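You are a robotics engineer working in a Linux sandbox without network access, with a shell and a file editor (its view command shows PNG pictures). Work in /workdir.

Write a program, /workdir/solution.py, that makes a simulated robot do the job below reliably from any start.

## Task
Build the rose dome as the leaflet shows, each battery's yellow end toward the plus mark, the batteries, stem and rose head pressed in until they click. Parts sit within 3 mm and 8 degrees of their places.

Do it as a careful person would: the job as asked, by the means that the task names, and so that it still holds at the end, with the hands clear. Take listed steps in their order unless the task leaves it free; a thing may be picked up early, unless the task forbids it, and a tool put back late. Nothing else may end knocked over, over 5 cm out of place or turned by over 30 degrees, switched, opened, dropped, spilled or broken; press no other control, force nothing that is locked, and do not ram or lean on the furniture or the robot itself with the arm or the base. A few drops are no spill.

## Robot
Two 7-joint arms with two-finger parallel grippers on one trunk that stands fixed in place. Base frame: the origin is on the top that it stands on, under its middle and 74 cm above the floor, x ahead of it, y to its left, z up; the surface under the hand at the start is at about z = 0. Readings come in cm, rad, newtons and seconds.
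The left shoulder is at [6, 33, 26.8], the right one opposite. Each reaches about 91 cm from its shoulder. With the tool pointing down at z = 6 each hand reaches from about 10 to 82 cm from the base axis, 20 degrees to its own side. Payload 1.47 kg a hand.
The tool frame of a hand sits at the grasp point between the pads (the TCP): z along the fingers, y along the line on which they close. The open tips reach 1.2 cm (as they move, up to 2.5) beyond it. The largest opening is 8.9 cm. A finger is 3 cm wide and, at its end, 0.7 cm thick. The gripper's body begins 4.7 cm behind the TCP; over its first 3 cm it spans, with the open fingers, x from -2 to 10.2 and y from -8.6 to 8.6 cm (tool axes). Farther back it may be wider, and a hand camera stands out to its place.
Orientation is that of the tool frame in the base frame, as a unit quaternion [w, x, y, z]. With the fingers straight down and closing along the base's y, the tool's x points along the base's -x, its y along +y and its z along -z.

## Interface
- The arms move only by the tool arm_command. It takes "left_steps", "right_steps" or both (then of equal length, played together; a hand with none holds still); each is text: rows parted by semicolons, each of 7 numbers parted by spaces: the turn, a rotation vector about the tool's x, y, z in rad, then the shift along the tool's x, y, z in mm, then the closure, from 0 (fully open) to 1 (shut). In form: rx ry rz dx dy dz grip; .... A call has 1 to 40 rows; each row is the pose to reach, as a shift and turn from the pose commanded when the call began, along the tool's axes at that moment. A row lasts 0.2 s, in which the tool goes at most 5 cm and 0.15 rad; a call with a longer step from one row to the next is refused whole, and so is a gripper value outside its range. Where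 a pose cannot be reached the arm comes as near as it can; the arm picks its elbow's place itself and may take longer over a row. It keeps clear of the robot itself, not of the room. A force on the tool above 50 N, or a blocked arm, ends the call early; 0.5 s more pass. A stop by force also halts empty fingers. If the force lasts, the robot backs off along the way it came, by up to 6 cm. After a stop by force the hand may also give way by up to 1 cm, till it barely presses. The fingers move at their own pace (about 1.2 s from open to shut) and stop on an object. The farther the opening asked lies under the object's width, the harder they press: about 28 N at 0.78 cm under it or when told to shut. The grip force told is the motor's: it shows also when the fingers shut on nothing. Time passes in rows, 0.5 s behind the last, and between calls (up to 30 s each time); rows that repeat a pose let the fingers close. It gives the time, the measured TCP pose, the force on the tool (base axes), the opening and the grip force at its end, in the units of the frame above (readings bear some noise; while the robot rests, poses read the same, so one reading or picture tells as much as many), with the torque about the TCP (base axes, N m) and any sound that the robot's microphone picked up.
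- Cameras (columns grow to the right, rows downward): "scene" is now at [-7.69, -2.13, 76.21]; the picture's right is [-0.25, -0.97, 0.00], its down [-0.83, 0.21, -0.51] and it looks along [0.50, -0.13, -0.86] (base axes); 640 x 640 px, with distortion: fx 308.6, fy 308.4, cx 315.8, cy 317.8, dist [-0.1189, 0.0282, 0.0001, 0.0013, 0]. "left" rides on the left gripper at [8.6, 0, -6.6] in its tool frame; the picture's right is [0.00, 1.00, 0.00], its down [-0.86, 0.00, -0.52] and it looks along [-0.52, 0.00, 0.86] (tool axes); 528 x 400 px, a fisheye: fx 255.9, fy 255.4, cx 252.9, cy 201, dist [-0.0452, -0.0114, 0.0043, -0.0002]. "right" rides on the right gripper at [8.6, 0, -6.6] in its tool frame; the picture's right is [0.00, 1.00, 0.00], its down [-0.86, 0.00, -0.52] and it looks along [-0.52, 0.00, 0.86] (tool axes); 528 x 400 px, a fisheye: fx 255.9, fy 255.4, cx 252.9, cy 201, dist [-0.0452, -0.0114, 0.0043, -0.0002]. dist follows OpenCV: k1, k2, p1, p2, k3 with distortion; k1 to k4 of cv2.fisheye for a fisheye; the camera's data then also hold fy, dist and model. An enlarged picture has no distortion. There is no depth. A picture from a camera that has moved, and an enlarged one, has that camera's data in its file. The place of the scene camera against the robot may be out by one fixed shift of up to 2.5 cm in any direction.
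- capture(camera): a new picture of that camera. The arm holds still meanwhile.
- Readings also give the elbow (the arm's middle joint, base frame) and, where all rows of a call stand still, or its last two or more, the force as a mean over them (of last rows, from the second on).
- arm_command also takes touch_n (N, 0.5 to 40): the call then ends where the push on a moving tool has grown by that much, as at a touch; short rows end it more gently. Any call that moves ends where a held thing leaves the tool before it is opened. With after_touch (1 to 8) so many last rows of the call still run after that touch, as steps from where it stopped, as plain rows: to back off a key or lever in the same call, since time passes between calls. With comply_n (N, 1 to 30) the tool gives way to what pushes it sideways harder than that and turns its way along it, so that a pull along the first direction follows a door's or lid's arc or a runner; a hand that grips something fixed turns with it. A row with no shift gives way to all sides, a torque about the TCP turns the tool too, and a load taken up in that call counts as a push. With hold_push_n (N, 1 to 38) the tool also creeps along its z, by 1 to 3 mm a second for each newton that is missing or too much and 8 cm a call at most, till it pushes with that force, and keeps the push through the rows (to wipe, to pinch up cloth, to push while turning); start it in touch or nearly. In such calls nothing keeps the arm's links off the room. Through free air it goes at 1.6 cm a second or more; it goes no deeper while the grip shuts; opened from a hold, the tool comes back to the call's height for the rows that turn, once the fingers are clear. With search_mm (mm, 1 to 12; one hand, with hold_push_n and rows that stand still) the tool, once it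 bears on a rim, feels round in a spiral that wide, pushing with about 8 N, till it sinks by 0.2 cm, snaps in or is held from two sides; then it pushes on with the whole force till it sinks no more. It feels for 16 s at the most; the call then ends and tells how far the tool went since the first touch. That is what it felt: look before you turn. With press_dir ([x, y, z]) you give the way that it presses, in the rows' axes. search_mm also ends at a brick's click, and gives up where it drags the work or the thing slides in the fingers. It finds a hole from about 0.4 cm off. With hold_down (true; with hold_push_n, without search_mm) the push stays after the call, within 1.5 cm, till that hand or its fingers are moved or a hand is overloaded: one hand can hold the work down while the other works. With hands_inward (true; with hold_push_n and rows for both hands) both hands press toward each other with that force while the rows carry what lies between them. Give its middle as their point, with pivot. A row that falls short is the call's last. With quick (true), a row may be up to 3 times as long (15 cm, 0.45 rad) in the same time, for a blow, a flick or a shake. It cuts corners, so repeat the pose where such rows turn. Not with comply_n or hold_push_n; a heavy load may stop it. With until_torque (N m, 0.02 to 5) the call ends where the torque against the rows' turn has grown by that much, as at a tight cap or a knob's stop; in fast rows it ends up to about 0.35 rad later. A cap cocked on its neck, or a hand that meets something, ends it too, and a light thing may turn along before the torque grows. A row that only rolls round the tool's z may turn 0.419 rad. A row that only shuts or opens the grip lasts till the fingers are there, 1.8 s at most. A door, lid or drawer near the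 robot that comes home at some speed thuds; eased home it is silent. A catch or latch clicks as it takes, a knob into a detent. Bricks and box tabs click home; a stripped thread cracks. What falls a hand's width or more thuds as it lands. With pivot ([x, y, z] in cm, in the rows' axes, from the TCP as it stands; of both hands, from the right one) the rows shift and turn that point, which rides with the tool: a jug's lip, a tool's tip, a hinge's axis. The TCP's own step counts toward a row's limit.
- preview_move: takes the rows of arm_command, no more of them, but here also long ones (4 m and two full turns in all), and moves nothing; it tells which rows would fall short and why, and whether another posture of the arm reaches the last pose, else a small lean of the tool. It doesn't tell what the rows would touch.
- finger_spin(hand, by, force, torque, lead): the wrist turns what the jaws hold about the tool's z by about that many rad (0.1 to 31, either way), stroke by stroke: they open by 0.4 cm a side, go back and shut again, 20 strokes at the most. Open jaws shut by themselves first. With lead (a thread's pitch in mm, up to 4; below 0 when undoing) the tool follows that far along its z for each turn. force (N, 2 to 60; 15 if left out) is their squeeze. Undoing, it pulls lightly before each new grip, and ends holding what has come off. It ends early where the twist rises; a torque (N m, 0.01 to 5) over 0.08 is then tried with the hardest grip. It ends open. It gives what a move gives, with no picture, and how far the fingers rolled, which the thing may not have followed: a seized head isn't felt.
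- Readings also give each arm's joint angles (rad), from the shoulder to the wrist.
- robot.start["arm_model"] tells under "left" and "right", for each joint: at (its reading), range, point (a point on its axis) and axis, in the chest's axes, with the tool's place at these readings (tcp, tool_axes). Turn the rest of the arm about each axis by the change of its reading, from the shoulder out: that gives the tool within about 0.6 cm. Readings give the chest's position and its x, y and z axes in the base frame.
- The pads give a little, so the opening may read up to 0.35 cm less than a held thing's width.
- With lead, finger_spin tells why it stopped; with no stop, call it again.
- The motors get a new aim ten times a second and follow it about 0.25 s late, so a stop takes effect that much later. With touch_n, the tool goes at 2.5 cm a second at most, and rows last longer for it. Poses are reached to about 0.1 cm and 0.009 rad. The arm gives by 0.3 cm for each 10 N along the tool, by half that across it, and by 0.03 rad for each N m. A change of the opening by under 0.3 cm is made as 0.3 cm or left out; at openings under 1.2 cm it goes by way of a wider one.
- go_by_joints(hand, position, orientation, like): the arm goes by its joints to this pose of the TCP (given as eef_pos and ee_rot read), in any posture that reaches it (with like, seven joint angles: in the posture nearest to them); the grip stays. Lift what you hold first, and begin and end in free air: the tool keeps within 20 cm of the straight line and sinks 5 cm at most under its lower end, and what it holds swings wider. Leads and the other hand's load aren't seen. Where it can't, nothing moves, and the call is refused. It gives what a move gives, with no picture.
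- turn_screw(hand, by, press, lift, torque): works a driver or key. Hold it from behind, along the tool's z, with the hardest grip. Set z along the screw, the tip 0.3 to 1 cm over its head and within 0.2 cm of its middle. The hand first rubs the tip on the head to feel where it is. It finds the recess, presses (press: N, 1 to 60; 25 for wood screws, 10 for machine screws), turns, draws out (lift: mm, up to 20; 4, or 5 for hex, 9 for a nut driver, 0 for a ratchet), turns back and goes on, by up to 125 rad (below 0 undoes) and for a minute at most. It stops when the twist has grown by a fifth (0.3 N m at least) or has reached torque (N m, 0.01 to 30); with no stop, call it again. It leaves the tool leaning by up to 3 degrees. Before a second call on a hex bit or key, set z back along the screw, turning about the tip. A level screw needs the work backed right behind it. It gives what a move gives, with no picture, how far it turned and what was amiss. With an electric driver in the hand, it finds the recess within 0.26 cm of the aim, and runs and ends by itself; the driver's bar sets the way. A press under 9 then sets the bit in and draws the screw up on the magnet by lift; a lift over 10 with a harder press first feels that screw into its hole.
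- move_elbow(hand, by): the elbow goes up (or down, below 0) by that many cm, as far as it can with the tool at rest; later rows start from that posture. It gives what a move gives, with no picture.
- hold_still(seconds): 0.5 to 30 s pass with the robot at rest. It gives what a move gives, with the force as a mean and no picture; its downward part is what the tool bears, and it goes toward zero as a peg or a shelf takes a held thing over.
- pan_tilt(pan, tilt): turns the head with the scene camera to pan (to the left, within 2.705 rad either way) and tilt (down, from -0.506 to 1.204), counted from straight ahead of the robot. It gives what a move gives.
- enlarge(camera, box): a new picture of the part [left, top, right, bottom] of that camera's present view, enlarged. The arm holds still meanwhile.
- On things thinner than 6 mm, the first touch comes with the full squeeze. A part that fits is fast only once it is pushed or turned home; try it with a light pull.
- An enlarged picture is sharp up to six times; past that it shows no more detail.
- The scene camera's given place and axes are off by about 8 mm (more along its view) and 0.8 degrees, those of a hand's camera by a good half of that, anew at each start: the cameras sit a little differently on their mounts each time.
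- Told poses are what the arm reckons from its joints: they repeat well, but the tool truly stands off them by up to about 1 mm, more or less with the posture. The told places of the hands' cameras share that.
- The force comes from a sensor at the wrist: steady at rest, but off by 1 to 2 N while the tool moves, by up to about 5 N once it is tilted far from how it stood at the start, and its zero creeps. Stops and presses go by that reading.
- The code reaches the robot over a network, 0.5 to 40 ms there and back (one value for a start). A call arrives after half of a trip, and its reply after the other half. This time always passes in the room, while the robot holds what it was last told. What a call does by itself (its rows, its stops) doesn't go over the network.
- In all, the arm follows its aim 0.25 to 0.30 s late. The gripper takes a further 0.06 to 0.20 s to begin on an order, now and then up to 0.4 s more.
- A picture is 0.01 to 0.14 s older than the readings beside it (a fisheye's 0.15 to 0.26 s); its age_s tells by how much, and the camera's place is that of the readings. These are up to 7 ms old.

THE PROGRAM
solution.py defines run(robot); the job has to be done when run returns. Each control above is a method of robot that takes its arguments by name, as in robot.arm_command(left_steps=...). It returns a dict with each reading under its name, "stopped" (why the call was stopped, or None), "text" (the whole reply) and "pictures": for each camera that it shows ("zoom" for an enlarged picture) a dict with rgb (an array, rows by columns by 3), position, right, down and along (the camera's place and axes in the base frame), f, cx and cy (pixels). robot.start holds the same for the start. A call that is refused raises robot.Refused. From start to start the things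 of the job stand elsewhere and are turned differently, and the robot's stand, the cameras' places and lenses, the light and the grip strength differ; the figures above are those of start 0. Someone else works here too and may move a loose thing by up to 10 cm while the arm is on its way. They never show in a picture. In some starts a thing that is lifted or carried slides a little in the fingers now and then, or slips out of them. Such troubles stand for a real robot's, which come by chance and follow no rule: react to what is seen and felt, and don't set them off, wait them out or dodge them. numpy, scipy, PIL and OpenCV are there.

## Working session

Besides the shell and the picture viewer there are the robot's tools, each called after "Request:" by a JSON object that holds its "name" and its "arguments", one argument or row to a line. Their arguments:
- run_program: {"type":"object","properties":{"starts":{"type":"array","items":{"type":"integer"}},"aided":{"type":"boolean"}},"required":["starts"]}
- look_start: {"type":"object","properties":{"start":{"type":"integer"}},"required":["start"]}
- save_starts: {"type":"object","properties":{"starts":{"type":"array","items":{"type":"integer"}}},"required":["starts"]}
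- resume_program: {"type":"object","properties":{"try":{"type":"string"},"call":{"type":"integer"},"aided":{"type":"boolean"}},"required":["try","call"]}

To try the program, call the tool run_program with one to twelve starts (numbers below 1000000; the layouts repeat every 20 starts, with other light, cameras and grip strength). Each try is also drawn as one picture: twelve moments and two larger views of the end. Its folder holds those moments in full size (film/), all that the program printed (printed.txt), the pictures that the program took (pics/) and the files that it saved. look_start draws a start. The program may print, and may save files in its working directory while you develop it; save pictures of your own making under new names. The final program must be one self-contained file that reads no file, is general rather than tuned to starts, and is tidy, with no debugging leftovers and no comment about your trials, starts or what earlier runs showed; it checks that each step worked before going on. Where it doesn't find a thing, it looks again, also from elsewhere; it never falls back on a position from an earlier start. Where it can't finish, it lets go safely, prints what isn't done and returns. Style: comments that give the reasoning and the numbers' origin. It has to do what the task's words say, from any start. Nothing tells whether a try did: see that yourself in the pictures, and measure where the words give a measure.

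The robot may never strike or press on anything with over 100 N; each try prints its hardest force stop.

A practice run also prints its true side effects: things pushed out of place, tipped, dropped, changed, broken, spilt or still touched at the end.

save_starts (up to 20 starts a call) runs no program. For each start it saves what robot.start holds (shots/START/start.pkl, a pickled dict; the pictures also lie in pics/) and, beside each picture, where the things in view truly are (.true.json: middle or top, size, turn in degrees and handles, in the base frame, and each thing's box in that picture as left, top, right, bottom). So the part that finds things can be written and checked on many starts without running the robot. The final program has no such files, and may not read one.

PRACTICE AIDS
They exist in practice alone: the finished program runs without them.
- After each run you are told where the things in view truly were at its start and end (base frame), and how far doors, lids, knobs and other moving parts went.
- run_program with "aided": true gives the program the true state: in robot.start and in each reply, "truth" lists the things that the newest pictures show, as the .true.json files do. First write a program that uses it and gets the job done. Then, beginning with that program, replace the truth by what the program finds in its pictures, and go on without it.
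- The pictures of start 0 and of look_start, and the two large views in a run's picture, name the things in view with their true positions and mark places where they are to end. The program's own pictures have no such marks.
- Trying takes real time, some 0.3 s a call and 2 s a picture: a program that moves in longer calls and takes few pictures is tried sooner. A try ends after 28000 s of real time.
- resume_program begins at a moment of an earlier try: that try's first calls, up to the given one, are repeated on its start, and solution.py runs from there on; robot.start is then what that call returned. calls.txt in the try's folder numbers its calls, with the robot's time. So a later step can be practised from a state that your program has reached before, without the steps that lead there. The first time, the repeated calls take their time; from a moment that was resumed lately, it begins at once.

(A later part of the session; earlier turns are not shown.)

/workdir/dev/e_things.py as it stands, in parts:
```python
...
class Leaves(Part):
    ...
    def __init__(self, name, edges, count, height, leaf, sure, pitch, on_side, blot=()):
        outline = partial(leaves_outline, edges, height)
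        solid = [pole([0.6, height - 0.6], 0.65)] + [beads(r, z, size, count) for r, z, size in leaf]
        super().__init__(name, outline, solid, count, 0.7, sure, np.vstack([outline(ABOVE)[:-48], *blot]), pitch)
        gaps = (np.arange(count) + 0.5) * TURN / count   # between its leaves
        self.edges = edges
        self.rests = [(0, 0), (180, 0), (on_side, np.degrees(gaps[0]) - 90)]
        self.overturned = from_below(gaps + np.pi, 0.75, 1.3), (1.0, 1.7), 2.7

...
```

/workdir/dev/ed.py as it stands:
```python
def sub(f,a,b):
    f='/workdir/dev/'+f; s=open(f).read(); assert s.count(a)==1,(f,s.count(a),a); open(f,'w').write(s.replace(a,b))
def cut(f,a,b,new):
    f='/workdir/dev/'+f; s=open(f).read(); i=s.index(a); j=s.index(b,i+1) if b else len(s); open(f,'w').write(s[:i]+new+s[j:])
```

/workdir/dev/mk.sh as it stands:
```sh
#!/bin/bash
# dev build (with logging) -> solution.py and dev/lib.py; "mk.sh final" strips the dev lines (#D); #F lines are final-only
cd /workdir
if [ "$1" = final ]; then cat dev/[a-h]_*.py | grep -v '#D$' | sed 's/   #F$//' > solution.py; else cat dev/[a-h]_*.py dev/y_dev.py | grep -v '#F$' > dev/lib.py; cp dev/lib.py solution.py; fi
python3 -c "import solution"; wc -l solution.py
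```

```bash
cd /workdir && python3 - <<'EOF'
import sys; sys.path.insert(0,'dev')
from ed import *
sub('e_things.py','(on_side, np.degrees(gaps[0]) - 90)]','(on_side, np.degrees(gaps[0]) + 90)]')
EOF
dev/mk.sh; sed -i "s/^todo=.*/todo=[e for e in S if e['far']<5 and e['part'] in('leaf trio','leaf pair') and 40<e['true'][1]<150 and e['true'][0][2]<3][4:]/" /tmp/resttest3.py; OMP_NUM_THREADS=1 timeout 570 python3 /tmp/resttest3.py
```

```text
2778 solution.py
049_start2310 066_rest_trio 49 old 0.56 | 0.58 0.58 [0.58, 0.13, 0.15, 0.19]
051_start2401 113_rest_pair 71 old 0.75 | 0.75 0.75 [0.75, 0.14, 0.14, 0.15]
051_start2407 059_rest_pair 66 old 0.61 | 0.61 0.62 [0.62, 0.1, 0.13, 0.1]
051_start2408 084_rest_pair 66 old 0.67 | 0.67 0.67 [0.67, 0.09, 0.12, 0.12]
051_start2505 074_rest_trio 51 old 0.58 | 0.59 0.59 [0.59, 0.08, 0.08, 0.11]
054_start2421 058_rest_pair 66 old 0.56 | 0.56 0.56 [0.56, 0.16, 0.16, 0.17]
054_start2423 060_rest_pair 71 old 0.69 | 0.69 0.69 [0.69, 0.15, 0.08, 0.0]
054_start2425 074_rest_pair 71 old 0.59 | 0.59 0.59 [0.59, 0.12, 0.18, 0.16]
054_start2427 075_rest_pair 71 old 0.58 | 0.57 0.57 [0.57, 0.1, 0.11, 0.09]
054_start2428 063_rest_pair 71 old 0.75 | 0.75 0.75 [0.75, 0.12, 0.11, 0.12]
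054_start2428 084_rest_pair 66 old 0.68 | 0.68 0.68 [0.68, 0.18, 0.09, 0.09]
054_start2523 070_rest_trio 51 old 0.29 | 0.63 0.63 [0.63, 0.12, 0.13, 0.09]
054_start2523 090_rest_trio 51 old 0.62 | 0.62 0.62 [0.62, 0.09, 0.09, 0.13]
```

Request:
{"name": "run_program", "arguments": {
  "starts": [2521,2530,2108,2319,2532,2533,2534,2535,2136,2137,2346,2347],
  "aided": true
}}

```text
start 2521: the program ran to its end; ended at 1600 s after 1149 calls; force stops 0; side effects: none; picture: runs/055_start2521/film.png
truly, at the start (base frame, cm): marble dome base middle [33.2, 2.5, 3.2], turned -170.0 degrees; moss cover middle [17.3, -16.1, 2.0], turned -151.0 degrees; light ring middle [29.4, 28.4, 0.6], turned -151.0 degrees; large leaf pair middle [19.1, 30.6, 0.9], turned -153.0 degrees; small leaf trio middle [34.9, 46.8, 1.0], turned -14.0 degrees; sepal star middle [48.6, 11.6, 0.6], turned 72.0 degrees; clear dome middle [38.7, -14.6, 10.4], turned -169.0 degrees; satin bow middle [33.0, -33.3, 1.4], turned -67.0 degrees; battery middle [15.7, 1.4, 0.7], turned -145.0 degrees; battery middle [46.6, 5.3, 0.7], turned 97.0 degrees; rose stem middle [47.8, 44.0, 5.1], turned -90.0 degrees; silk rose head middle [57.7, 44.0, 2.0], turned -12.0 degrees; battery rest middle [28.3, 19.5, 0.6], turned -90.0 degrees; peg board middle [43.8, 35.5, 1.4], turned -90.0 degrees; leaflet middle [63.9, 8.1, 13.3], turned -90.0 degrees
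truly, at the end (base frame, cm): marble dome base middle [25.9, 4.8, 3.2], turned -169.0 degrees; moss cover middle [25.9, 4.9, 4.4], turned 107.0 degrees; light ring middle [25.9, 4.9, 5.8], turned -169.0 degrees; large leaf pair middle [26.0, 4.9, 7.8], turned 10.0 degrees; small leaf trio middle [26.3, 4.4, 9.5], turned -51.0 degrees; sepal star middle [25.9, 4.7, 11.0], turned -90.0 degrees; clear dome middle [25.9, 4.9, 12.0], turned 177.0 degrees; satin bow middle [26.0, 4.9, 21.0], turned -169.0 degrees; rose stem middle [25.9, 4.8, 8.7], turned -169.0 degrees; silk rose head middle [26.0, 4.9, 14.7], turned -2.0 degrees
light ring: the light ring was dropped
leaf trio: the leaf trio has slipped out of the fingers
leaf trio: the leaf trio was dropped
leaf trio: the leaf pair sits turned on the stem
sepal star: the sepal star was dropped
bow: the bow was dropped
bow: the bow is nowhere to be seen
The rose dome is built.

start 2530: the program ran to its end; ended at 1767 s after 1160 calls; force stops 1, the hardest at 50 N; side effects: none; picture: runs/055_start2530/film.png
truly, at the start (base frame, cm): marble dome base middle [37.1, 13.6, 3.2], turned -106.0 degrees; moss cover middle [16.8, -0.2, 2.0], turned -3.0 degrees; light ring middle [35.1, -9.7, 0.6], turned -62.0 degrees; large leaf pair middle [57.6, 51.3, 0.9], turned -13.0 degrees; small leaf trio middle [33.0, 31.5, 0.9], turned -119.0 degrees; sepal star middle [18.2, 40.2, 0.6], turned -160.0 degrees; clear dome middle [48.1, -19.8, 10.4], turned -3.0 degrees; satin bow middle [15.0, -15.0, 1.4], turned 32.0 degrees; battery middle [22.6, 11.3, 0.7], turned -82.0 degrees; battery middle [50.9, 21.7, 0.7], turned -110.0 degrees; rose stem middle [47.8, 54.0, 5.1], turned -90.0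 degrees; silk rose head middle [57.6, 45.3, 2.0], turned 78.0 degrees; peg board middle [43.8, 45.5, 1.4], turned -90.0 degrees; battery rest middle [28.3, 29.5, 0.6], turned -90.0 degrees; leaflet middle [66.6, 10.2, 13.3], turned -87.0 degrees
truly, at the end (base frame, cm): marble dome base middle [37.1, 13.6, 3.2], turned -106.0 degrees; moss cover middle [37.1, 13.6, 4.4], turned 3.0 degrees; light ring middle [37.1, 13.5, 5.8], turned -106.0 degrees; large leaf pair middle [37.1, 13.6, 7.8], turned -103.0 degrees; small leaf trio middle [36.8, 14.0, 9.5], turned 132.0 degrees; sepal star middle [36.9, 13.6, 11.0], turned -177.0 degrees; clear dome middle [37.2, 13.6, 12.0], turned 26.0 degrees; satin bow middle [37.3, 13.6, 21.0], turned 74.0 degrees; rose stem middle [37.1, 13.6, 8.7], turned -177.0 degrees; silk rose head middle [37.2, 13.7, 14.7], turned 15.0 degrees
light ring: the light ring was dropped
leaf trio: the leaf trio was dropped
sepal star: the sepal star was dropped
dome: the fingers closed to 0.0 cm, and not on it
bow: the bow was dropped
bow: the bow has slipped out of the fingers
bow: the bow has slipped out of the fingers
The rose dome is built.

start 2108: the program ran to its end; ended at 1690 s after 1140 calls; force stops 0; side effects: none; picture: runs/055_start2108/film.png
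truly, at the start (base frame, cm): marble dome base middle [37.1, 5.5, 3.2], turned 0.0 degrees; moss cover middle [15.7, -17.6, 2.0], turned 173.0 degrees; light ring middle [31.1, 31.8, 0.6], turned -12.0 degrees; large leaf pair middle [28.6, 39.5, 0.9], turned -180.0 degrees; small leaf trio middle [50.3, 33.0, 1.9], turned 12.0 degrees; sepal star middle [28.1, 19.5, 0.6], turned -150.0 degrees; clear dome middle [46.9, -32.9, 10.4], turned 84.0 degrees; satin bow middle [30.9, -27.7, 1.4], turned -34.0 degrees; battery middle [22.7, -2.4, 0.7], turned 111.0 degrees; battery middle [26.7, 25.3, 0.7], turned -167.0 degrees; rose stem middle [50.0, 43.4, 5.1], turned -95.0 degrees; silk rose head middle [8.7, 12.0, 2.0], turned 88.0 degrees; peg board middle [45.2, 35.3, 1.4], turned -95.0 degrees; leaflet middle [58.4, 0.0, 13.3], turned -90.0 degrees; twine spool middle [74.8, 62.0, 3.4], turned -90.0 degrees; battery rest middle [16.8, 9.5, 0.6], turned -60.0 degrees
truly, at the end (base frame, cm): marble dome base middle [37.1, 5.5, 3.2], turned 0.0 degrees; moss cover middle [37.1, 5.5, 4.4], turned 129.0 degrees; light ring middle [37.3, 5.6, 5.8], turned -179.0 degrees; large leaf pair middle [37.2, 5.5, 7.8], turned 0.0 degrees; small leaf trio middle [37.7, 5.5, 9.5], turned 0.0 degrees; sepal star middle [37.3, 5.5, 11.0], turned 1.0 degrees; clear dome middle [37.0, 5.5, 12.0], turned 130.0 degrees; satin bow middle [37.1, 5.4, 21.0], turned 1.0 degrees; rose stem middle [37.1, 5.5, 8.7], turned -139.0 degrees; silk rose head middle [37.2, 5.6, 14.7], turned 10.0 degrees
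battery: the battery was dropped
light ring: the light ring was dropped
leaf pair: the leaf pair is gone from where it was
leaf pair: the leaf pair was dropped
leaf pair: the fingers met something on their way down
leaf pair: the leaf pair sits turned on the stem
sepal star: the sepal star was dropped
rose head: the right arm finds no way to the side
The rose dome is built.

start 2319: the program ran to its end; ended at 2282 s after 1399 calls; force stops 0; side effects: none; picture: runs/055_start2319/film.png
truly, at the start (base frame, cm): marble dome base middle [35.8, 13.0, 3.2], turned -90.0 degrees; moss cover middle [39.9, -2.8, 2.0], turned -174.0 degrees; light ring middle [20.3, 4.1, 0.6], turned -60.0 degrees; large leaf pair middle [50.2, 34.0, 1.9], turned -114.0 degrees; small leaf trio middle [18.1, 36.9, 0.9], turned -121.0 degrees; sepal star middle [24.2, 16.4, 0.6], turned -17.0 degrees; clear dome middle [38.3, -19.1, 10.4], turned 25.0 degrees; satin bow middle [9.8, -12.6, 1.4], turned 24.0 degrees; battery middle [48.3, 18.4, 0.7], turned -100.0 degrees; battery middle [42.5, 26.2, 0.7], turned 47.0 degrees; rose stem middle [47.9, 52.5, 5.1], turned -87.0 degrees; silk rose head middle [26.2, 48.3, 2.0], turned 140.0 degrees; battery rest middle [28.3, 29.5, 0.6], turned -90.0 degrees; peg board middle [44.3, 43.8, 1.4], turned -87.0 degrees; leaflet middle [66.1, 15.6, 13.3], turned -93.0 degrees
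truly, at the end (base frame, cm): marble dome base middle [35.8, 12.9, 3.2], turned -90.0 degrees; moss cover middle [35.7, 13.0, 4.4], turned 176.0 degrees; light ring middle [35.8, 13.0, 5.8], turned -135.0 degrees; large leaf pair middle [35.7, 13.0, 7.8], turned 89.0 degrees; small leaf trio middle [35.3, 13.3, 9.5], turned 149.0 degrees; sepal star middle [35.9, 12.9, 11.0], turned -19.0 degrees; clear dome middle [35.8, 12.9, 12.0], turned 23.0 degrees; satin bow middle [35.8, 12.9, 21.0], turned 90.0 degrees; rose stem middle [35.8, 13.0, 8.7], turned -154.0 degrees; silk rose head middle [35.8, 13.1, 14.7], turned 34.0 degrees
moss cover: the moss cover was dropped
light ring: the dome may be what stopped the right hand: stopped (right hand): the arm was blocked; the commanded pose is now the measured one
light ring: the light ring has slipped out of the fingers
light ring: the light ring is nowhere to be seen
leaf pair: the leaf pair has slipped out of the fingers
leaf pair: the leaf pair sits turned on the stem
leaf pair: the leaf pair sits turned on the stem
leaf trio: the leaf trio was dropped
bow: the fingers closed to 1.9 cm, and not on it
bow: the bow was dropped
The rose dome is built.

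start 2532: the program ran to its end; ended at 1425 s after 1007 calls; force stops 0; side effects: none; picture: runs/055_start2532/film.png
truly, at the start (base frame, cm): marble dome base middle [23.3, -11.5, 3.2], turned -33.0 degrees; moss cover middle [28.0, -29.6, 2.0], turned 85.0 degrees; light ring middle [52.2, 5.1, 0.6], turned 32.0 degrees; large leaf pair middle [43.2, 26.8, 1.9], turned -110.0 degrees; small leaf trio middle [39.5, 9.9, 0.9], turned -174.0 degrees; sepal star middle [40.8, -6.4, 0.6], turned -170.0 degrees; clear dome middle [43.8, -21.6, 10.4], turned 104.0 degrees; satin bow middle [18.9, -43.7, 1.4], turned 53.0 degrees; battery middle [17.5, 4.8, 0.7], turned 174.0 degrees; battery middle [36.1, 4.0, 0.7], turned -179.0 degrees; rose stem middle [50.1, 38.5, 5.1], turned -79.0 degrees; silk rose head middle [28.9, 28.4, 2.0], turned 141.0 degrees; battery rest middle [28.3, 9.5, 0.6], turned -90.0 degrees; leaflet middle [67.5, -9.4, 13.3], turned -92.0 degrees; peg board middle [47.8, 29.4, 1.4], turned -79.0 degrees
truly, at the end (base frame, cm): marble dome base middle [23.4, -11.5, 3.2], turned -34.0 degrees; moss cover middle [23.3, -11.5, 4.4], turned 74.0 degrees; light ring middle [23.3, -11.5, 5.8], turned 175.0 degrees; large leaf pair middle [23.4, -11.5, 7.8], turned 145.0 degrees; small leaf trio middle [12.2, -12.3, 0.9], turned 125.0 degrees; sepal star middle [45.0, 0.5, 0.6], turned 155.0 degrees; clear dome middle [43.8, -21.6, 10.4], turned 104.0 degrees; satin bow middle [18.9, -43.7, 1.4], turned 53.0 degrees; rose stem middle [23.4, -11.5, 8.7], turned 158.0 degrees; silk rose head middle [28.9, 28.4, 2.0], turned 141.0 degrees
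battery: the fingers closed to 0.0 cm, and not on it
light ring: the light ring was dropped
leaf pair: the leaf pair sits turned on the stem
leaf trio: the leaf trio was dropped
sepal star: the sepal star was dropped
sepal star: the leaf pair sits turned on the stem
sepal star: the leaf trio is gone from where it was
sepal star: no hand has room to take it and bring it down where it belongs
sepal star: no hand has room to take it and bring it down where it belongs
sepal star: no hand has room to take it and bring it down where it belongs
sepal star: no hand has room to take it and bring it down where it belongs
Stopped: the sepal star would not go in.
Not built in: leaf trio, sepal star, rose head, dome, bow.

start 2533: the program ran to its end; ended at 2931 s after 1710 calls; force stops 0; side effects: none; picture: runs/055_start2533/film.png
truly, at the start (base frame, cm): marble dome base middle [36.9, -10.9, 3.2], turned 173.0 degrees; moss cover middle [11.8, -13.3, 2.0], turned 29.0 degrees; light ring middle [55.3, 23.8, 0.6], turned 51.0 degrees; large leaf pair middle [24.6, 38.0, 0.9], turned 131.0 degrees; small leaf trio middle [30.1, 26.6, 1.9], turned -60.0 degrees; sepal star middle [63.7, 31.2, 0.6], turned 20.0 degrees; clear dome middle [56.5, -32.5, 10.4], turned 104.0 degrees; satin bow middle [37.5, -38.4, 1.4], turned 18.0 degrees; battery middle [23.2, -9.9, 0.7], turned -36.0 degrees; battery middle [26.3, 6.6, 0.7], turned -41.0 degrees; rose stem middle [43.6, 41.2, 5.1], turned -101.0 degrees; silk rose head middle [50.3, 13.3, 2.0], turned 109.0 degrees; battery rest middle [28.3, 14.5, 0.6], turned -90.0 degrees; peg board middle [38.0, 33.7, 1.4], turned -101.0 degrees; leaflet middle [66.6, -2.3, 13.3], turned -92.0 degrees
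truly, at the end (base frame, cm): marble dome base middle [36.7, -10.7, 3.2], turned 172.0 degrees; moss cover middle [36.7, -10.7, 4.4], turned 66.0 degrees; light ring middle [36.7, -10.7, 5.8], turned -8.0 degrees; large leaf pair middle [36.6, -10.8, 7.8], turned 170.0 degrees; small leaf trio middle [36.1, -10.7, 9.5], turned 171.0 degrees; sepal star middle [36.8, -10.9, 11.0], turned -45.0 degrees; clear dome middle [36.6, -10.9, 12.0], turned 141.0 degrees; satin bow middle [45.4, -34.0, 1.4], turned 162.0 degrees; silk rose head middle [36.6, -10.7, 14.7], turned 92.0 degrees
light ring: the light ring was dropped
leaf trio: the leaf trio was dropped
sepal star: the sepal star was dropped
bow: the bow was dropped
bow: the fingers met something on their way down
bow: it does not come to stand on its foot
bow: the bow has slipped out of the fingers
bow: the fingers closed to 1.9 cm, and not on it
bow: the left hand does not get through: the pose is out of reach
bow: it does not come to stand on its foot
Stopped: the bow would not go in.
Not built in: bow.

start 2534: the program ran to its end; ended at 1460 s after 1024 calls; force stops 0; side effects: none; picture: runs/055_start2534/film.png
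truly, at the start (base frame, cm): marble dome base middle [15.1, 9.7, 3.2], turned 17.0 degrees; moss cover middle [34.8, -6.0, 2.0], turned -174.0 degrees; light ring middle [28.6, 8.4, 0.6], turned 102.0 degrees; large leaf pair middle [36.3, 19.0, 0.9], turned -160.0 degrees; small leaf trio middle [20.0, 47.9, 0.9], turned 122.0 degrees; sepal star middle [15.7, 37.0, 0.6], turned -115.0 degrees; clear dome middle [44.6, -28.8, 10.4], turned -122.0 degrees; satin bow middle [21.1, -28.6, 1.4], turned -7.0 degrees; battery middle [18.8, -12.4, 0.7], turned 117.0 degrees; battery middle [38.6, 6.9, 0.7], turned -173.0 degrees; rose stem middle [43.6, 51.2, 5.1], turned -93.0 degrees; silk rose head middle [29.0, 34.5, 2.7], turned -147.0 degrees; leaflet middle [60.3, 6.1, 13.3], turned -89.0 degrees; battery rest middle [22.6, 27.9, 0.6], turned -93.0 degrees; peg board middle [39.1, 42.9, 1.4], turned -93.0 degrees; floral foam block middle [68.0, -40.8, 5.5], turned -99.0 degrees
truly, at the end (base frame, cm): marble dome base middle [15.0, 9.7, 3.2], turned 17.0 degrees; moss cover middle [15.1, 9.8, 4.4], turned -174.0 degrees; light ring middle [15.1, 9.7, 5.8], turned -135.0 degrees; large leaf pair middle [15.0, 9.7, 7.8], turned 135.0 degrees; small leaf trio middle [15.3, 10.3, 9.5], turned 75.0 degrees; sepal star middle [14.9, 9.5, 11.0], turned -116.0 degrees; clear dome middle [15.0, 9.6, 12.0], turned -77.0 degrees; satin bow middle [15.0, 9.6, 21.0], turned 135.0 degrees; rose stem middle [15.0, 9.7, 8.7], turned 155.0 degrees; silk rose head middle [15.0, 9.9, 14.7], turned 54.0 degrees
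battery: the fingers closed to 0.0 cm, and not on it
battery: there is no room to bring it over the base
battery: there is no room to bring it over the base
light ring: the light ring was dropped
leaf trio: the leaf trio was dropped
sepal star: the fingers met something on their way down
sepal star: the sepal star was dropped
bow: the bow was dropped
The rose dome is built.

start 2535: the program ran to its end; ended at 2699 s after 1724 calls; force stops 0; side effects: none; picture: runs/055_start2535/film.png
truly, at the start (base frame, cm): marble dome base middle [34.6, 5.3, 3.2], turned -87.0 degrees; moss cover middle [36.8, -14.2, 2.0], turned -167.0 degrees; light ring middle [49.4, -16.1, 0.6], turned -63.0 degrees; large leaf pair middle [17.3, 29.5, 0.9], turned -88.0 degrees; small leaf trio middle [60.4, 37.5, 0.9], turned 47.0 degrees; sepal star middle [50.3, 14.4, 0.6], turned -37.0 degrees; clear dome middle [55.0, -29.5, 10.4], turned -52.0 degrees; satin bow middle [20.5, -10.5, 1.4], turned -132.0 degrees; battery middle [41.5, 16.7, 0.7], turned -29.0 degrees; battery middle [47.8, 2.0, 0.7], turned -103.0 degrees; rose stem middle [48.2, 44.5, 5.1], turned -90.0 degrees; silk rose head middle [54.8, 47.4, 2.0], turned -133.0 degrees; battery rest middle [28.3, 19.5, 0.6], turned -90.0 degrees; leaflet middle [66.2, 6.7, 13.3], turned -86.0 degrees; peg board middle [44.2, 36.0, 1.4], turned -90.0 degrees
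truly, at the end (base frame, cm): marble dome base middle [34.6, 5.2, 3.2], turned -87.0 degrees; moss cover middle [34.6, 5.2, 4.4], turned -141.0 degrees; light ring middle [34.7, 5.2, 5.8], turned 93.0 degrees; large leaf pair middle [34.7, 5.2, 7.8], turned -88.0 degrees; small leaf trio middle [34.6, 4.5, 9.5], turned -88.0 degrees; sepal star middle [34.6, 5.0, 11.0], turned -87.0 degrees; clear dome middle [34.6, 5.2, 12.0], turned -5.0 degrees; satin bow middle [34.7, 5.3, 21.0], turned -87.0 degrees; rose stem middle [34.6, 5.2, 8.7], turned -155.0 degrees; silk rose head middle [34.6, 5.3, 14.7], turned 12.0 degrees
light ring: the light ring was dropped
leaf trio: the fingers closed to 0.0 cm, and not on it
leaf trio: the leaf trio was dropped
sepal star: the sepal star was dropped
sepal star: the leaf pair sits turned on the stem
bow: the bow was dropped
bow: it does not come to stand on its foot
bow: it does not come to stand on its foot
bow: the bow has slipped out of the fingers
The rose dome is built.

start 2136: the program ran to its end; ended at 1902 s after 1268 calls; force stops 0; side effects: none; picture: runs/055_start2136/film.png
truly, at the start (base frame, cm): marble dome base middle [27.9, -2.3, 3.2], turned 149.0 degrees; moss cover middle [4.9, -16.2, 2.0], turned 17.0 degrees; light ring middle [39.0, -18.3, 0.6], turned 58.0 degrees; large leaf pair middle [55.6, 27.0, 0.9], turned -147.0 degrees; small leaf trio middle [40.4, 20.3, 1.9], turned 153.0 degrees; sepal star middle [44.1, -6.5, 0.6], turned 32.0 degrees; clear dome middle [42.7, -35.9, 10.4], turned -149.0 degrees; satin bow middle [26.6, -36.6, 1.4], turned 23.0 degrees; battery middle [44.9, 9.4, 0.7], turned 155.0 degrees; battery middle [13.6, 11.0, 0.7], turned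 -57.0 degrees; rose stem middle [41.9, 40.0, 5.1], turned -88.0 degrees; silk rose head middle [34.5, 27.5, 3.3], turned -93.0 degrees; peg board middle [38.1, 31.4, 1.4], turned -88.0 degrees; leaflet middle [60.7, -2.0, 13.3], turned -90.0 degrees; battery rest middle [23.3, 14.5, 0.6], turned -90.0 degrees
truly, at the end (base frame, cm): marble dome base middle [26.4, -4.6, 3.2], turned 148.0 degrees; moss cover middle [26.5, -4.6, 4.4], turned -33.0 degrees; light ring middle [26.5, -4.6, 5.8], turned 103.0 degrees; large leaf pair middle [26.4, -4.6, 7.8], turned -35.0 degrees; small leaf trio middle [26.0, -4.2, 9.5], turned 137.0 degrees; sepal star middle [26.5, -4.5, 11.0], turned 40.0 degrees; clear dome middle [26.4, -4.5, 12.0], turned -114.0 degrees; satin bow middle [26.3, -4.5, 21.0], turned 150.0 degrees; battery middle [5.7, 3.6, 0.7], turned -67.0 degrees; rose stem middle [26.4, -4.6, 8.7], turned -166.0 degrees; silk rose head middle [26.4, -4.5, 14.7], turned 75.0 degrees
battery: the battery was dropped
battery: the battery is gone from where it was
battery: the base is gone from where it was
light ring: the light ring was dropped
light ring: the fingers met something on their way down
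leaf pair: the leaf pair was dropped
sepal star: the sepal star was dropped
sepal star: the sepal star has slipped out of the fingers
bow: it sits loose, 0.1 cm and 6 degrees off its place
The rose dome is built.

start 2137: the program ran to its end; ended at 2218 s after 1352 calls; force stops 0; side effects: none; picture: runs/055_start2137/film.png
truly, at the start (base frame, cm): marble dome base middle [35.3, -11.9, 3.2], turned -99.0 degrees; moss cover middle [24.7, -32.1, 2.0], turned -89.0 degrees; light ring middle [15.8, -10.7, 0.6], turned 175.0 degrees; large leaf pair middle [60.9, 26.4, 0.9], turned -89.0 degrees; small leaf trio middle [25.4, 30.6, 0.9], turned 151.0 degrees; sepal star middle [69.5, 22.2, 0.6], turned -156.0 degrees; clear dome middle [40.6, -29.5, 10.4], turned -89.0 degrees; satin bow middle [39.6, -56.1, 1.4], turned 63.0 degrees; battery middle [49.5, 2.2, 0.7], turned -22.0 degrees; battery middle [42.8, 6.5, 0.7], turned -64.0 degrees; rose stem middle [47.4, 33.9, 5.1], turned -89.0 degrees; silk rose head middle [19.9, 17.0, 2.0], turned -27.0 degrees; leaflet middle [68.0, -9.7, 13.3], turned -91.0 degrees; battery rest middle [25.3, 11.6, 0.6], turned -78.0 degrees; peg board middle [43.5, 25.4, 1.4], turned -89.0 degrees
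truly, at the end (base frame, cm): marble dome base middle [35.3, -11.9, 3.2], turned -99.0 degrees; moss cover middle [35.2, -11.9, 4.4], turned -144.0 degrees; light ring middle [35.3, -11.9, 5.8], turned 36.0 degrees; large leaf pair middle [47.0, 11.2, 1.1], turned -98.0 degrees; small leaf trio middle [25.4, 30.6, 0.9], turned 151.0 degrees; sepal star middle [69.5, 22.2, 0.6], turned -156.0 degrees; clear dome middle [37.2, -38.0, 10.4], turned -89.0 degrees; satin bow middle [39.6, -56.1, 1.4], turned 63.0 degrees; rose stem middle [35.3, -11.9, 8.7], turned -96.0 degrees; silk rose head middle [19.9, 17.0, 2.0], turned -27.0 degrees
battery: the battery was dropped
battery: the battery has slipped out of the fingers
light ring: the light ring was dropped
leaf pair: the leaf pair was dropped
leaf pair: the leaf pair is nowhere to be seen
leaf pair: the leaf pair is nowhere to be seen
leaf pair: the leaf pair is nowhere to be seen
leaf pair: the leaf pair is nowhere to be seen
leaf pair: the leaf pair is nowhere to be seen
leaf pair: the leaf pair is nowhere to be seen
Stopped: the leaf pair would not go in.
Not built in: leaf pair, leaf trio, sepal star, rose head, dome, bow.

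start 2346: the program ran to its end; ended at 1406 s after 1008 calls; force stops 0; side effects: none; picture: runs/055_start2346/film.png
truly, at the start (base frame, cm): marble dome base middle [28.5, -10.0, 3.2], turned -94.0 degrees; moss cover middle [7.9, -17.4, 2.0], turned -66.0 degrees; light ring middle [14.2, 2.8, 0.6], turned -29.0 degrees; large leaf pair middle [42.9, 0.2, 0.9], turned 157.0 degrees; small leaf trio middle [44.1, 12.5, 0.9], turned 7.0 degrees; sepal star middle [61.0, 29.1, 0.6], turned -108.0 degrees; clear dome middle [32.3, -35.0, 10.4], turned 86.0 degrees; satin bow middle [20.6, -50.3, 1.4], turned 95.0 degrees; battery middle [18.6, 18.3, 0.7], turned 172.0 degrees; battery middle [31.1, 7.8, 0.7], turned 121.0 degrees; rose stem middle [42.7, 34.4, 5.1], turned -91.0 degrees; silk rose head middle [18.0, 23.3, 2.0], turned -108.0 degrees; leaflet middle [60.4, -12.4, 13.3], turned -90.0 degrees; battery rest middle [23.3, 9.5, 0.6], turned -90.0 degrees; peg board middle [38.6, 25.9, 1.4], turned -91.0 degrees; floral foam block middle [68.0, -55.8, 5.5], turned -99.0 degrees
truly, at the end (base frame, cm): marble dome base middle [28.3, -10.1, 3.2], turned -93.0 degrees; moss cover middle [28.3, -10.1, 4.4], turned -46.0 degrees; light ring middle [28.3, -10.0, 5.8], turned 56.0 degrees; large leaf pair middle [28.2, -10.2, 7.8], turned 145.0 degrees; small leaf trio middle [27.8, -10.3, 9.5], turned -154.0 degrees; sepal star middle [28.1, -10.2, 11.0], turned -178.0 degrees; clear dome middle [28.3, -10.1, 12.0], turned 118.0 degrees; satin bow middle [17.5, -29.7, 1.4], turned 74.0 degrees; silk rose head middle [28.3, -10.2, 14.7], turned -165.0 degrees
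battery: the rose head has slipped out of the fingers
moss cover: the moss cover was dropped
light ring: the light ring was dropped
leaf trio: the leaf trio was dropped
bow: the bow was dropped
bow: the fingers met something on their way down
bow: the fingers met something on their way down
bow: the fingers met something on their way down
bow: the fingers met something on their way down
bow: the fingers met something on their way down
bow: the fingers met something on their way down
Stopped: the bow would not go in.
Not built in: bow.

start 2347: the program ran to its end; ended at 1128 s after 842 calls; force stops 0; side effects: none; picture: runs/055_start2347/film.png
truly, at the start (base frame, cm): marble dome base middle [35.3, -5.9, 3.2], turned -105.0 degrees; moss cover middle [24.0, -24.3, 2.0], turned 170.0 degrees; light ring middle [49.3, -14.1, 0.6], turned -114.0 degrees; large leaf pair middle [37.8, 35.4, 1.9], turned 38.0 degrees; small leaf trio middle [19.1, 0.2, 1.7], turned 66.0 degrees; sepal star middle [32.6, 11.4, 0.6], turned 79.0 degrees; clear dome middle [46.1, -28.0, 10.4], turned -1.0 degrees; satin bow middle [29.9, -40.0, 1.4], turned -153.0 degrees; battery middle [35.4, -21.6, 0.7], turned -40.0 degrees; battery middle [61.9, 25.4, 0.7], turned 120.0 degrees; rose stem middle [47.8, 34.0, 5.1], turned -90.0 degrees; silk rose head middle [23.4, 20.9, 2.0], turned -109.0 degrees; leaflet middle [66.3, -3.3, 13.3], turned -87.0 degrees; peg board middle [43.8, 25.5, 1.4], turned -90.0 degrees; battery rest middle [16.1, -0.3, 0.6], turned -87.0 degrees
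truly, at the end (base frame, cm): marble dome base middle [35.3, -5.8, 3.2], turned -105.0 degrees; moss cover middle [35.3, -5.8, 4.4], turned 156.0 degrees; light ring middle [35.3, -5.8, 5.8], turned -105.0 degrees; large leaf pair middle [35.3, -5.9, 7.8], turned -105.0 degrees; small leaf trio middle [34.9, -5.3, 9.5], turned 135.0 degrees; sepal star middle [35.4, -5.6, 11.0], turned 39.0 degrees; clear dome middle [35.3, -5.9, 12.0], turned 28.0 degrees; satin bow middle [35.3, -5.8, 21.0], turned -104.0 degrees; battery middle [38.1, -6.5, 3.5], turned -105.0 degrees; battery middle [32.5, -5.0, 3.4], turned -105.0 degrees; rose stem middle [35.3, -5.8, 8.7], turned -102.0 degrees; silk rose head middle [35.2, -5.7, 14.7], turned 107.0 degrees
moss cover: the moss cover was dropped
light ring: the light ring was dropped
leaf trio: the leaf trio was dropped
bow: the bow was dropped
The rose dome is built.
```

```bash
cd /workdir; for s in 2534 2346; do echo "#### $s"; grep -E '^(=====|TROUBLE|base|mount|FIND|MOVED|glance base|DROPPED|SLIP|MAKE)' runs/055_start$s/log.txt | cut -c1-170 | head -60; done
```

```text
#### 2534
glance base right [14.91  9.94 -0.  ] missing []
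mount right [ 0.15  0.22 -0.98] [-0.  0.  0.] [15.12  9.7  -0.01] 16.6 [0.02 0.02 0.01 0.02 0.01 0.02]
glance base left [14.15 10.02 -0.  ] missing []
mount left [-0.35  0.36 -0.23] [-0.01  0.    0.01] [14.87  9.87 -0.04] 16.3 [0.05 0.06 0.06 0.05 0.05 0.01]
===== battery 137.1
TROUBLE battery the fingers closed to 0.0 cm, and not on it
===== battery 163.8
MOVED battery [ 18.71 -12.21  -0.14] [ 10.96 -11.71   0.  ]
base [14.95  9.85 -0.03] moved [ 0.08 -0.02  0.01] yaw 16.3 score 0.75 top [-0.    0.   -0.01] 0.77
base [14.99  9.87 -0.  ] moved [0.04 0.01 0.03] yaw 16.6 score 0.70 top [-0.  0. -0.] 0.71
glance base left [14.94 10.   -0.  ] missing []
===== battery 227.4
TROUBLE battery there is no room to bring it over the base
===== battery 256.8
TROUBLE battery there is no room to bring it over the base
===== battery 298.7
base [15.08  9.68 -0.01] moved [ 0.2  -0.21 -0.01] yaw 16.6 score 0.76 top [ 0. -0. -0.] 0.77
base [15.07  9.74 -0.02] moved [-0.01  0.06 -0.01] yaw 16.8 score 0.72 top [ 0.   -0.   -0.01] 0.72
glance base left [14.91  9.87 -0.  ] missing []
===== moss cover 381.1
base [15.14  9.72 -0.01] moved [ 0.24 -0.14 -0.01] yaw -45.0 score 0.33 top [-0.    0.   -0.01] 0.34
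base [15.12  9.76 -0.04] moved [-0.02  0.03 -0.03] yaw -45.0 score 0.75 top [-0.01 -0.05  0.01] 0.82
glance base right [15.11  9.71  0.  ] missing []
===== light ring 446.2
DROPPED light ring [28.25  8.41  7.31] [ 0.28 -1.05  0.  ]
TROUBLE light ring the light ring was dropped
===== light ring 481.5
FIND light ring
base [15.12  9.77 -0.02] moved [ 0.02  0.06 -0.02] yaw -45.0 score 0.68 top [-0.01 -0.05  0.  ] 0.86
base [15.11  9.78 -0.04] moved [-0.    0.05 -0.03] yaw -45.0 score 0.56 top [-0.01 -0.04  0.01] 0.88
glance base right [15.1   9.73  0.  ] missing []
===== stem 593.9
base [14.94  9.87 -0.03] moved [-0.16  0.14 -0.03] yaw -45.0 score 0.41 top [-0.02 -0.04 -0.01] 0.68
base [14.81  9.84 -0.02] moved [-0.1   0.01  0.02] yaw -45.0 score 0.60 top [ 0.06  0.01 -0.02] 0.87
glance base left [14.88  9.85  0.  ] missing []
===== leaf pair 666.5
base [14.82  9.81 -0.01] moved [ 0.27 -0.04 -0.01] yaw -45.0 score 0.62 top [ 0.07  0.   -0.01] 0.96
base [14.86  9.78 -0.02] moved [-0.02 -0.03  0.  ] yaw -45.0 score 0.70 top [ 0.04  0.04 -0.  ] 0.92
glance base left [14.9   9.82  0.  ] missing []
===== leaf trio 725.6
DROPPED leaf trio [19.81 43.74  8.28] [ 1.29 -0.04 -0.  ]
TROUBLE leaf trio the leaf trio was dropped
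===== leaf trio 763.5
FIND leaf trio
FIND leaf trio
base [14.86  9.79 -0.01] moved [-0.04 -0.03 -0.01] yaw -45.0 score 0.76 top [ 0.08  0.02 -0.  ] 0.98
base [14.87  9.81 -0.02] moved [-0.07 -0.    0.  ] yaw -45.0 score 0.85 top [ 0.03  0.02 -0.02] 0.96
glance base left [14.9   9.83  0.  ] missing []
===== sepal star 969.7
TROUBLE sepal star the fingers met something on their way down
===== sepal star 999.5
DROPPED sepal star [17.41 34.42  7.94] [ 0.11  0.63 -0.  ]
TROUBLE sepal star the sepal star was dropped
===== sepal star 1048.7
FIND sepal star
base [14.83  9.85 -0.01] moved [-0.07  0.01 -0.01] yaw -45.0 score 0.57 top [ 0.05 -0.01 -0.01] 0.63
base [14.84  9.85 -0.01] moved [-0.05  0.02  0.01] yaw -45.0 score 0.58 top [-0.    0.   -0.01] 0.59
glance base left [14.84  9.85  0.  ] missing []
===== rose head 1161.4
base [15.17  9.77  0.  ] moved [ 0.33 -0.08  0.  ] yaw -45.0 score 0.69 top [0. 0. 0.] 0.69
#### 2346
glance base right [28.51 -9.74 -0.  ] missing []
mount right [-0.19  0.19  0.28] [0.   0.   0.01] [28.42 -9.99 -0.  ] -93.9 [0.02 0.02 0.01 0.02 0.01 0.02]
glance base left [28.56 -9.95 -0.  ] missing []
mount left [ 0.1  -0.03 -0.49] [-0. -0. -0.] [28.56 -9.98 -0.03] -93.8 [0.03 0.03 0.02 0.03 0.05 0.01]
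===== battery 130.1
MAKE WAY rose head
SLIP rose head [31.64 42.27 10.54] 2.35 1.3 stopped (left hand): the held thing left the tool; the commanded pose is now the measured one
TROUBLE battery the rose head has slipped out of the fingers
===== battery 189.2
FIND rose head
base [28.45 -9.98  0.01] moved [-0.12 -0.    0.04] yaw -93.8 score 0.75 top [0. 0. 0.] 0.75
base [28.4  -9.97 -0.01] moved [-0.05  0.01 -0.02] yaw -93.4 score 0.69 top [-0.  0. -0.] 0.69
glance base right [28.41 -9.92 -0.  ] missing []
===== battery 287.3
base [28.38 -9.95  0.  ] moved [-0.03 -0.03  0.  ] yaw -93.6 score 0.73 top [0. 0. 0.] 0.72
base [ 28.24 -10.12  -0.  ] moved [-0.15 -0.17 -0.  ] yaw -93.3 score 0.67 top [0. 0. 0.] 0.67
glance base right [ 28.27 -10.1   -0.  ] missing []
===== moss cover 349.0
DROPPED moss cover [ 14.17 -14.56   8.34] [-0.14 -0.05  0.  ]
TROUBLE moss cover the moss cover was dropped
===== moss cover 382.3
FIND moss cover
base [ 28.46 -10.16  -0.01] moved [-0.07 -0.11 -0.01] yaw -34.0 score 0.28 top [-0.    0.   -0.01] 0.28
base [ 28.46 -10.16  -0.08] moved [-0.    0.   -0.07] yaw -34.0 score 0.71 top [0.01 0.04 0.  ] 0.91
glance base left [ 28.47 -10.12   0.  ] missing []
===== light ring 483.9
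DROPPED light ring [19.65 -2.11  8.79] [ 1.09 -0.11  0.  ]
TROUBLE light ring the light ring was dropped
===== light ring 522.9
FIND light ring
FIND light ring
base [ 28.3  -10.15  -0.03] moved [-0.17 -0.03 -0.03] yaw -34.0 score 0.66 top [-0.    0.04  0.  ] 0.84
base [ 28.28 -10.11  -0.04] moved [-0.02  0.   -0.01] yaw -34.0 score 0.60 top [0.   0.02 0.  ] 0.96
glance base right [ 28.28 -10.09   0.  ] missing []
===== stem 702.3
base [ 28.44 -10.14  -0.02] moved [ 0.15 -0.04 -0.02] yaw -34.0 score 0.59 top [-0.01  0.01  0.01] 0.82
base [ 28.39 -10.15  -0.  ] moved [-0.03 -0.02  0.01] yaw -34.0 score 0.58 top [ 0.04  0.02 -0.02] 0.92
glance base left [ 28.43 -10.13   0.  ] missing []
===== leaf pair 776.7
base [ 28.3  -10.08  -0.02] moved [-0.13  0.04 -0.02] yaw -34.0 score 0.66 top [ 0.05 -0.04 -0.01] 0.99
base [ 28.3  -10.09  -0.02] moved [-0.05  0.04  0.02] yaw -34.0 score 0.60 top [ 0.04 -0.02 -0.01] 0.90
glance base left [ 28.34 -10.11   0.  ] missing []
===== leaf trio 838.1
DROPPED leaf trio [42.64  8.56  7.61] [-0.31 -0.38 -0.  ]
TROUBLE leaf trio the leaf trio was dropped
===== leaf trio 868.1
FIND leaf trio
base [ 28.31 -10.14  -0.01] moved [-0.03 -0.03 -0.01] yaw -34.0 score 0.60 top [-0.03  0.01  0.  ] 0.87
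base [ 28.31 -10.13  -0.01] moved [ 0.02 -0.01 -0.  ] yaw -34.0 score 0.56 top [-0.03  0.02 -0.  ] 0.70
glance base right [ 28.28 -10.12   0.  ] missing []
===== sepal star 974.5
base [ 28.4  -10.15  -0.  ] moved [ 0.12 -0.03 -0.  ] yaw -34.0 score 0.65 top [-0.01 -0.01 -0.01] 0.74
base [ 28.41 -10.15   0.  ] moved [0.01 0.01 0.02] yaw -34.0 score 0.61 top [0. 0. 0.] 0.61
glance base left [ 28.41 -10.15   0.  ] missing []
===== rose head 1047.6
MAKE WAY rose head
base [ 28.35 -10.12  -0.01] moved [-0.06  0.03 -0.01] yaw -34.0 score 0.52 top [-0.  0. -0.] 0.53
base [ 28.38 -10.1   -0.  ] moved [0.03 0.02 0.01] yaw -34.0 score 0.72 top [ 0.  0. -0.] 0.71
glance base right [ 28.38 -10.1    0.  ] missing []
===== dome 1178.1
```

```bash
cd /workdir && sed -n 1,150p runs/055_start2136/log.txt | cut -c1-210 | grep -v '  press'
```

```text
start 2136 /workdir/runs/055_start2136
  [001_glance_dome cpu 10]
glance dome right [ 42.39 -35.88   0.  ] missing []
  [002_glance_base cpu 10]
glance base right [27.45 -2.41  0.  ] missing []
  [003_tips cpu 12]
tips right 1.0 free [-0.005, 0.051, -0.057] [ 0.17 -0.35  0.78]
mount right [ 0.25 -0.35  0.77] [ 0.   -0.   -0.01] [27.71 -2.19 -0.01] 148.9 [0.02 0.   0.02 0.05 0.01 0.04]
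  [004_glance_dome cpu 13]
glance dome left [ 42.64 -36.38   0.  ] missing []
  [005_glance_base cpu 13]
glance base left [28.08 -2.28 -0.  ] missing []
  [006_tips cpu 15]
tips left 1.0 free [-0.037, 0.013, -0.014] [-0.04  0.37 -0.27]
mount left [-0.01  0.44 -0.29] [ 0.01  0.01 -0.01] [27.82 -2.36 -0.  ] 148.5 [0.01 0.02 0.01 0.03 0.02 0.02]
things [('leaflet', [50.5, -1.8, 0.0]), ('board', [38.0, 31.6, 0.0]), ('rest', [23.3, 15.1, 0.0]), ('base', [27.8, -2.4, -0.0]), ('cover', [4.6, -16.0, 0.0]), ('head', [35.2, 27.8, 3.5]), ('dome', [42.6, -35.9,
===== battery 136.4
plan battery 12 [(1.9, 'r', -0.0, 0.7), (3.0, 'r', 0.22, 0.73), (3.5, 'l', 0.22, 0.73)]
  [007_glance_dome cpu 16]
glance dome right [ 42.64 -36.13   0.  ] missing []
  [008_glance_battery cpu 16]
glance battery right [13.43 11.17  0.  ] missing []
plan battery 13 [(1.4, 'r', -0.0, 0.7), (2.6, 'r', 0.22, 0.73), (3.0, 'r', -0.0, 0.7)]
  [009_take_battery cpu 18]
gauge [13.4  11.07 -0.08] moved [-0.03 -0.1  -0.08] yaw -56.9 tilt 0.0 score 0.71
closed 1.44 28.1 off [-0.03 -0.04 -0.01] F [ 0.3  0.1 -0.2]
DROPPED battery [21.82  3.34  9.7 ] [ 0.36 -0.42  0.  ]
TROUBLE battery the battery was dropped
===== battery 182.0
FIND battery
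  [010_glance_dome cpu 19]
glance dome left [ 42.64 -36.13   0.  ] missing []
  [011_find cpu 19]
  rests [(-43, 4, 0.1), (-32, 18, 0.15), (-41, 28, 0.1), (-42, 25, 0.11)]
  [012_rest_battery cpu 32]
size up battery [26.57  0.38  2.01] tilt 18 score 0.15
  rests [(-31, 1, 0.16), (-33, 28, 0.15), (-54, 24, 0.05), (-31, 26, 0.16)]
  [013_rest_battery cpu 44]
size up battery [26.58 -1.9   3.61] tilt 26 score 0.16
  rests [(-26, 1, 0.18), (-40, 26, 0.12), (-45, 29, 0.09), (-26, 26, 0.18)]
  [014_rest_battery cpu 56]
size up battery [26.68 -0.78  2.37] tilt 1 score 0.18
  rests [(-53, 2, 0.06), (-46, 24, 0.02), (-41, 25, 0.11), (-56, 25, 0.04)]
  [015_rest_battery cpu 69]
size up battery [25.18  0.78  0.81] tilt 25 score 0.11
  rests [(-35, 2, 0.14), (-37, 22, 0.12), (-32, 26, 0.14), (-38, 25, 0.12)]
  [016_rest_battery cpu 81]
size up battery [26.55 -3.38  3.24] tilt 26 score 0.14
  [017_find cpu 81]
  [018_find cpu 81]
  rests [(126, 3, 0.89)]
  [019_rest_battery cpu 85]
size up battery [44.83  9.32  0.02] tilt 3 score 0.89
TRUE battery ([44.9, 9.4, 0.7], 0)
plan battery 12 [(10.8, 'l', -0.22, -0.11), (11.1, 'r', 0.22, -0.11), (11.3, 'r', -0.22, -0.11)]
  [020_glance_dome cpu 86]
glance dome left [ 42.64 -36.13   0.  ] missing []
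plan battery 12 [(11.1, 'l', -0.22, -0.11), (11.1, 'r', 0.22, -0.11), (11.3, 'r', -0.22, -0.11)]
  [021_take_battery cpu 88]
gauge [44.77  9.3  -0.11] moved [-0.05  0.01 -0.13] yaw 155.2 tilt 0.0 score 0.71
closed 1.44 27.5 off [-0.02 -0.01  0.01] F [-0.3  0.4 -1. ]
  [022_base cpu 89]
base [27.75 -2.41  0.01] moved [-0.07 -0.05  0.02] yaw 148.4 score 0.92 top [ 0. -0.  0.] 0.91
backdrop [0. 0. 0.]
  [023_held_battery cpu 89]
held [-0.05  0.06 -0.  ] [ 0.04 -0.26 -0.16] score 0.83 gap 1.44
lowered [-0.05 -0.01  0.53] F [ 0.2 -0.1 -0.5] M [-0.05, -0.05, -0.03] 1.44 3
HEARD snap
  [024_base cpu 90]
base [27.79 -2.45  0.01] moved [ 0.03 -0.04 -0.01] yaw 148.7 score 0.87 top [ 0. -0.  0.] 0.87
  [025_inspect_battery cpu 90]
inspect [-0.04  0.05 -0.05] turn 0.2 score 0.60
  [026_glance_base cpu 91]
glance base left [27.98 -2.42 -0.  ] missing ['battery']
===== battery 488.6
plan battery 16 [(1.8, 'r', -0.0, 0.7), (2.8, 'r', 0.22, 0.73), (3.3, 'l', -0.22, 0.73)]
  [027_glance_dome cpu 91]
glance dome right [ 42.39 -35.88   0.  ] missing []
  [028_glance_battery cpu 92]
glance battery right [44.98  9.5   0.  ] missing ['battery']
TROUBLE battery the battery is gone from where it was
===== battery 505.0
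FIND battery
  [029_glance_dome cpu 93]
glance dome left [ 42.64 -36.13   0.  ] missing []
  [030_find cpu 93]
  rests [(-60, 0, 0.0), (-64, 25, 0.0), (-41, 25, 0.0), (-51, 25, 0.0)]
  [031_rest_battery cpu 105]
size up battery [39.49  8.86  0.83] tilt 25 score 0.00
  rests [(-30, 3, 0.15), (-45, 24, 0.08), (-44, 27, 0.08), (-44, 25, 0.09)]
  [032_rest_battery cpu 116]
size up battery [25.92 -2.78  2.51] tilt 3 score 0.15
  rests [(41, 2, 0.52)]
  [033_rest_battery cpu 120]
size up battery [26.18 -4.75  2.59] tilt 2 score 0.52
TRUE battery ([26.4, -4.8, 3.5], 12)
plan battery 27 [(1.7, 'r', -0.0, 2.94), (1.7, 'l', -0.0, 2.94), (2.0, 'r', -0.0, 2.94)]
  [034_glance_dome cpu 121]
glance dome right [ 42.39 -35.88   0.  ] missing []
plan battery 27 [(1.7, 'l', -0.0, 2.94), (1.9, 'r', -0.0, 2.94), (2.0, 'r', -0.0, 2.94)]
  [035_take_battery cpu 122]
gauge [26.38 -4.77  2.7 ] moved [ 0.11 -0.15  0.09] yaw 147.9 tilt 11.6 score 0.52
closed 1.44 27.7 off [ 0.03 -0.04  0.22] F [ 0.5  0.3 -0.3]
HEARD pop
  [036_lost_base cpu 123]
TROUBLE battery the base is gone from where it was
===== battery 639.6
lowered [-0.   -0.07  3.66] F [-0.5 -0.8  0.7] M [0.11, -0.19, -0.04] 1.44 3
FIND base
  [037_find cpu 124]
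TRUE base ([26.4, -4.6, 3.2], 0)
plan battery 0 []
  [038_glance_dome cpu 124]
glance dome right [ 42.89 -35.88   0.  ] missing []
plan battery 0 []
plan battery 0 []
plan battery 0 []
plan battery 0 []
MAKE WAY battery
plan battery 14 [(1.7, 'r', 0.22, 7.05), (1.7, 'r', -0.0, 7.01), (1.9, 'r', -0.0, 7.01)]
  [039_glance_dome cpu 126]
glance dome right [ 42.39 -35.88   0.  ] missing []
plan battery 14 [(1.7, 'r', 0.22, 7.05), (1.7, 'r', -0.0, 7.01), (1.9, 'r', -0.0, 7.01)]
  [040_take_battery cpu 128]
gauge [26.24 -4.76  6.37] moved [-0.05  0.2   0.02] yaw 148.3 tilt 1.8 score 0.72
closed 1.44 27.5 off [ 0.05  0.03 -0.01] F [ 0.  -0.1 -0.6]
backdrop [0. 0. 0.]
  [041_held_battery cpu 128]
held [0.03 0.06 0.01] [0.05 1.33 0.04] score 0.86 gap 1.44
lowered [ 0.05  0.02 -0.02] F [ 0.8 -0.3  0.1] M [-0.01, 0.04, 0.03] 1.44 3
plan battery 10 [(2.4, 'r', 0.22, 0.68), (2.5, 'r', -0.0, 0.64), (3.0, 'r', -0.0, 0.64)]
  [042_glance_dome cpu 129]
glance dome right [ 42.39 -35.88   0.  ] missing []
  [043_glance_battery cpu 129]
glance battery right [ 27.55 -49.73   0.  ] missing []
plan battery 8 [(2.5, 'r', 0.22, 0.73), (2.7, 'r', -0.0, 0.7), (3.2, 'r', -0.0, 0.7)]
  [044_take_battery cpu 131]
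gauge [ 27.56 -50.01  -0.03] moved [ 0.02 -0.28 -0.03] yaw 147.7 tilt 0.0 score 0.79
closed 1.44 27.8 off [ 0.01 -0.05  0.01] F [ 0.1  0.1 -0.6]
  [045_base cpu 132]
base [26.33 -4.55 -0.  ] moved [ 0.11 -0.1  -0.  ] yaw 148.6 score 0.71 top [0. 0. 0.] 0.71
backdrop [0. 0. 0.]
  [046_held_battery cpu 132]
held [-0.01  0.14  0.  ] [ 0.1  -0.29 -0.03] score 0.86 gap 1.44
lowered [-0.01 -0.03  0.6 ] F [ 0.6  1.3 -1.6] M [0.03, 0.03, 0.01] 1.44 3
```

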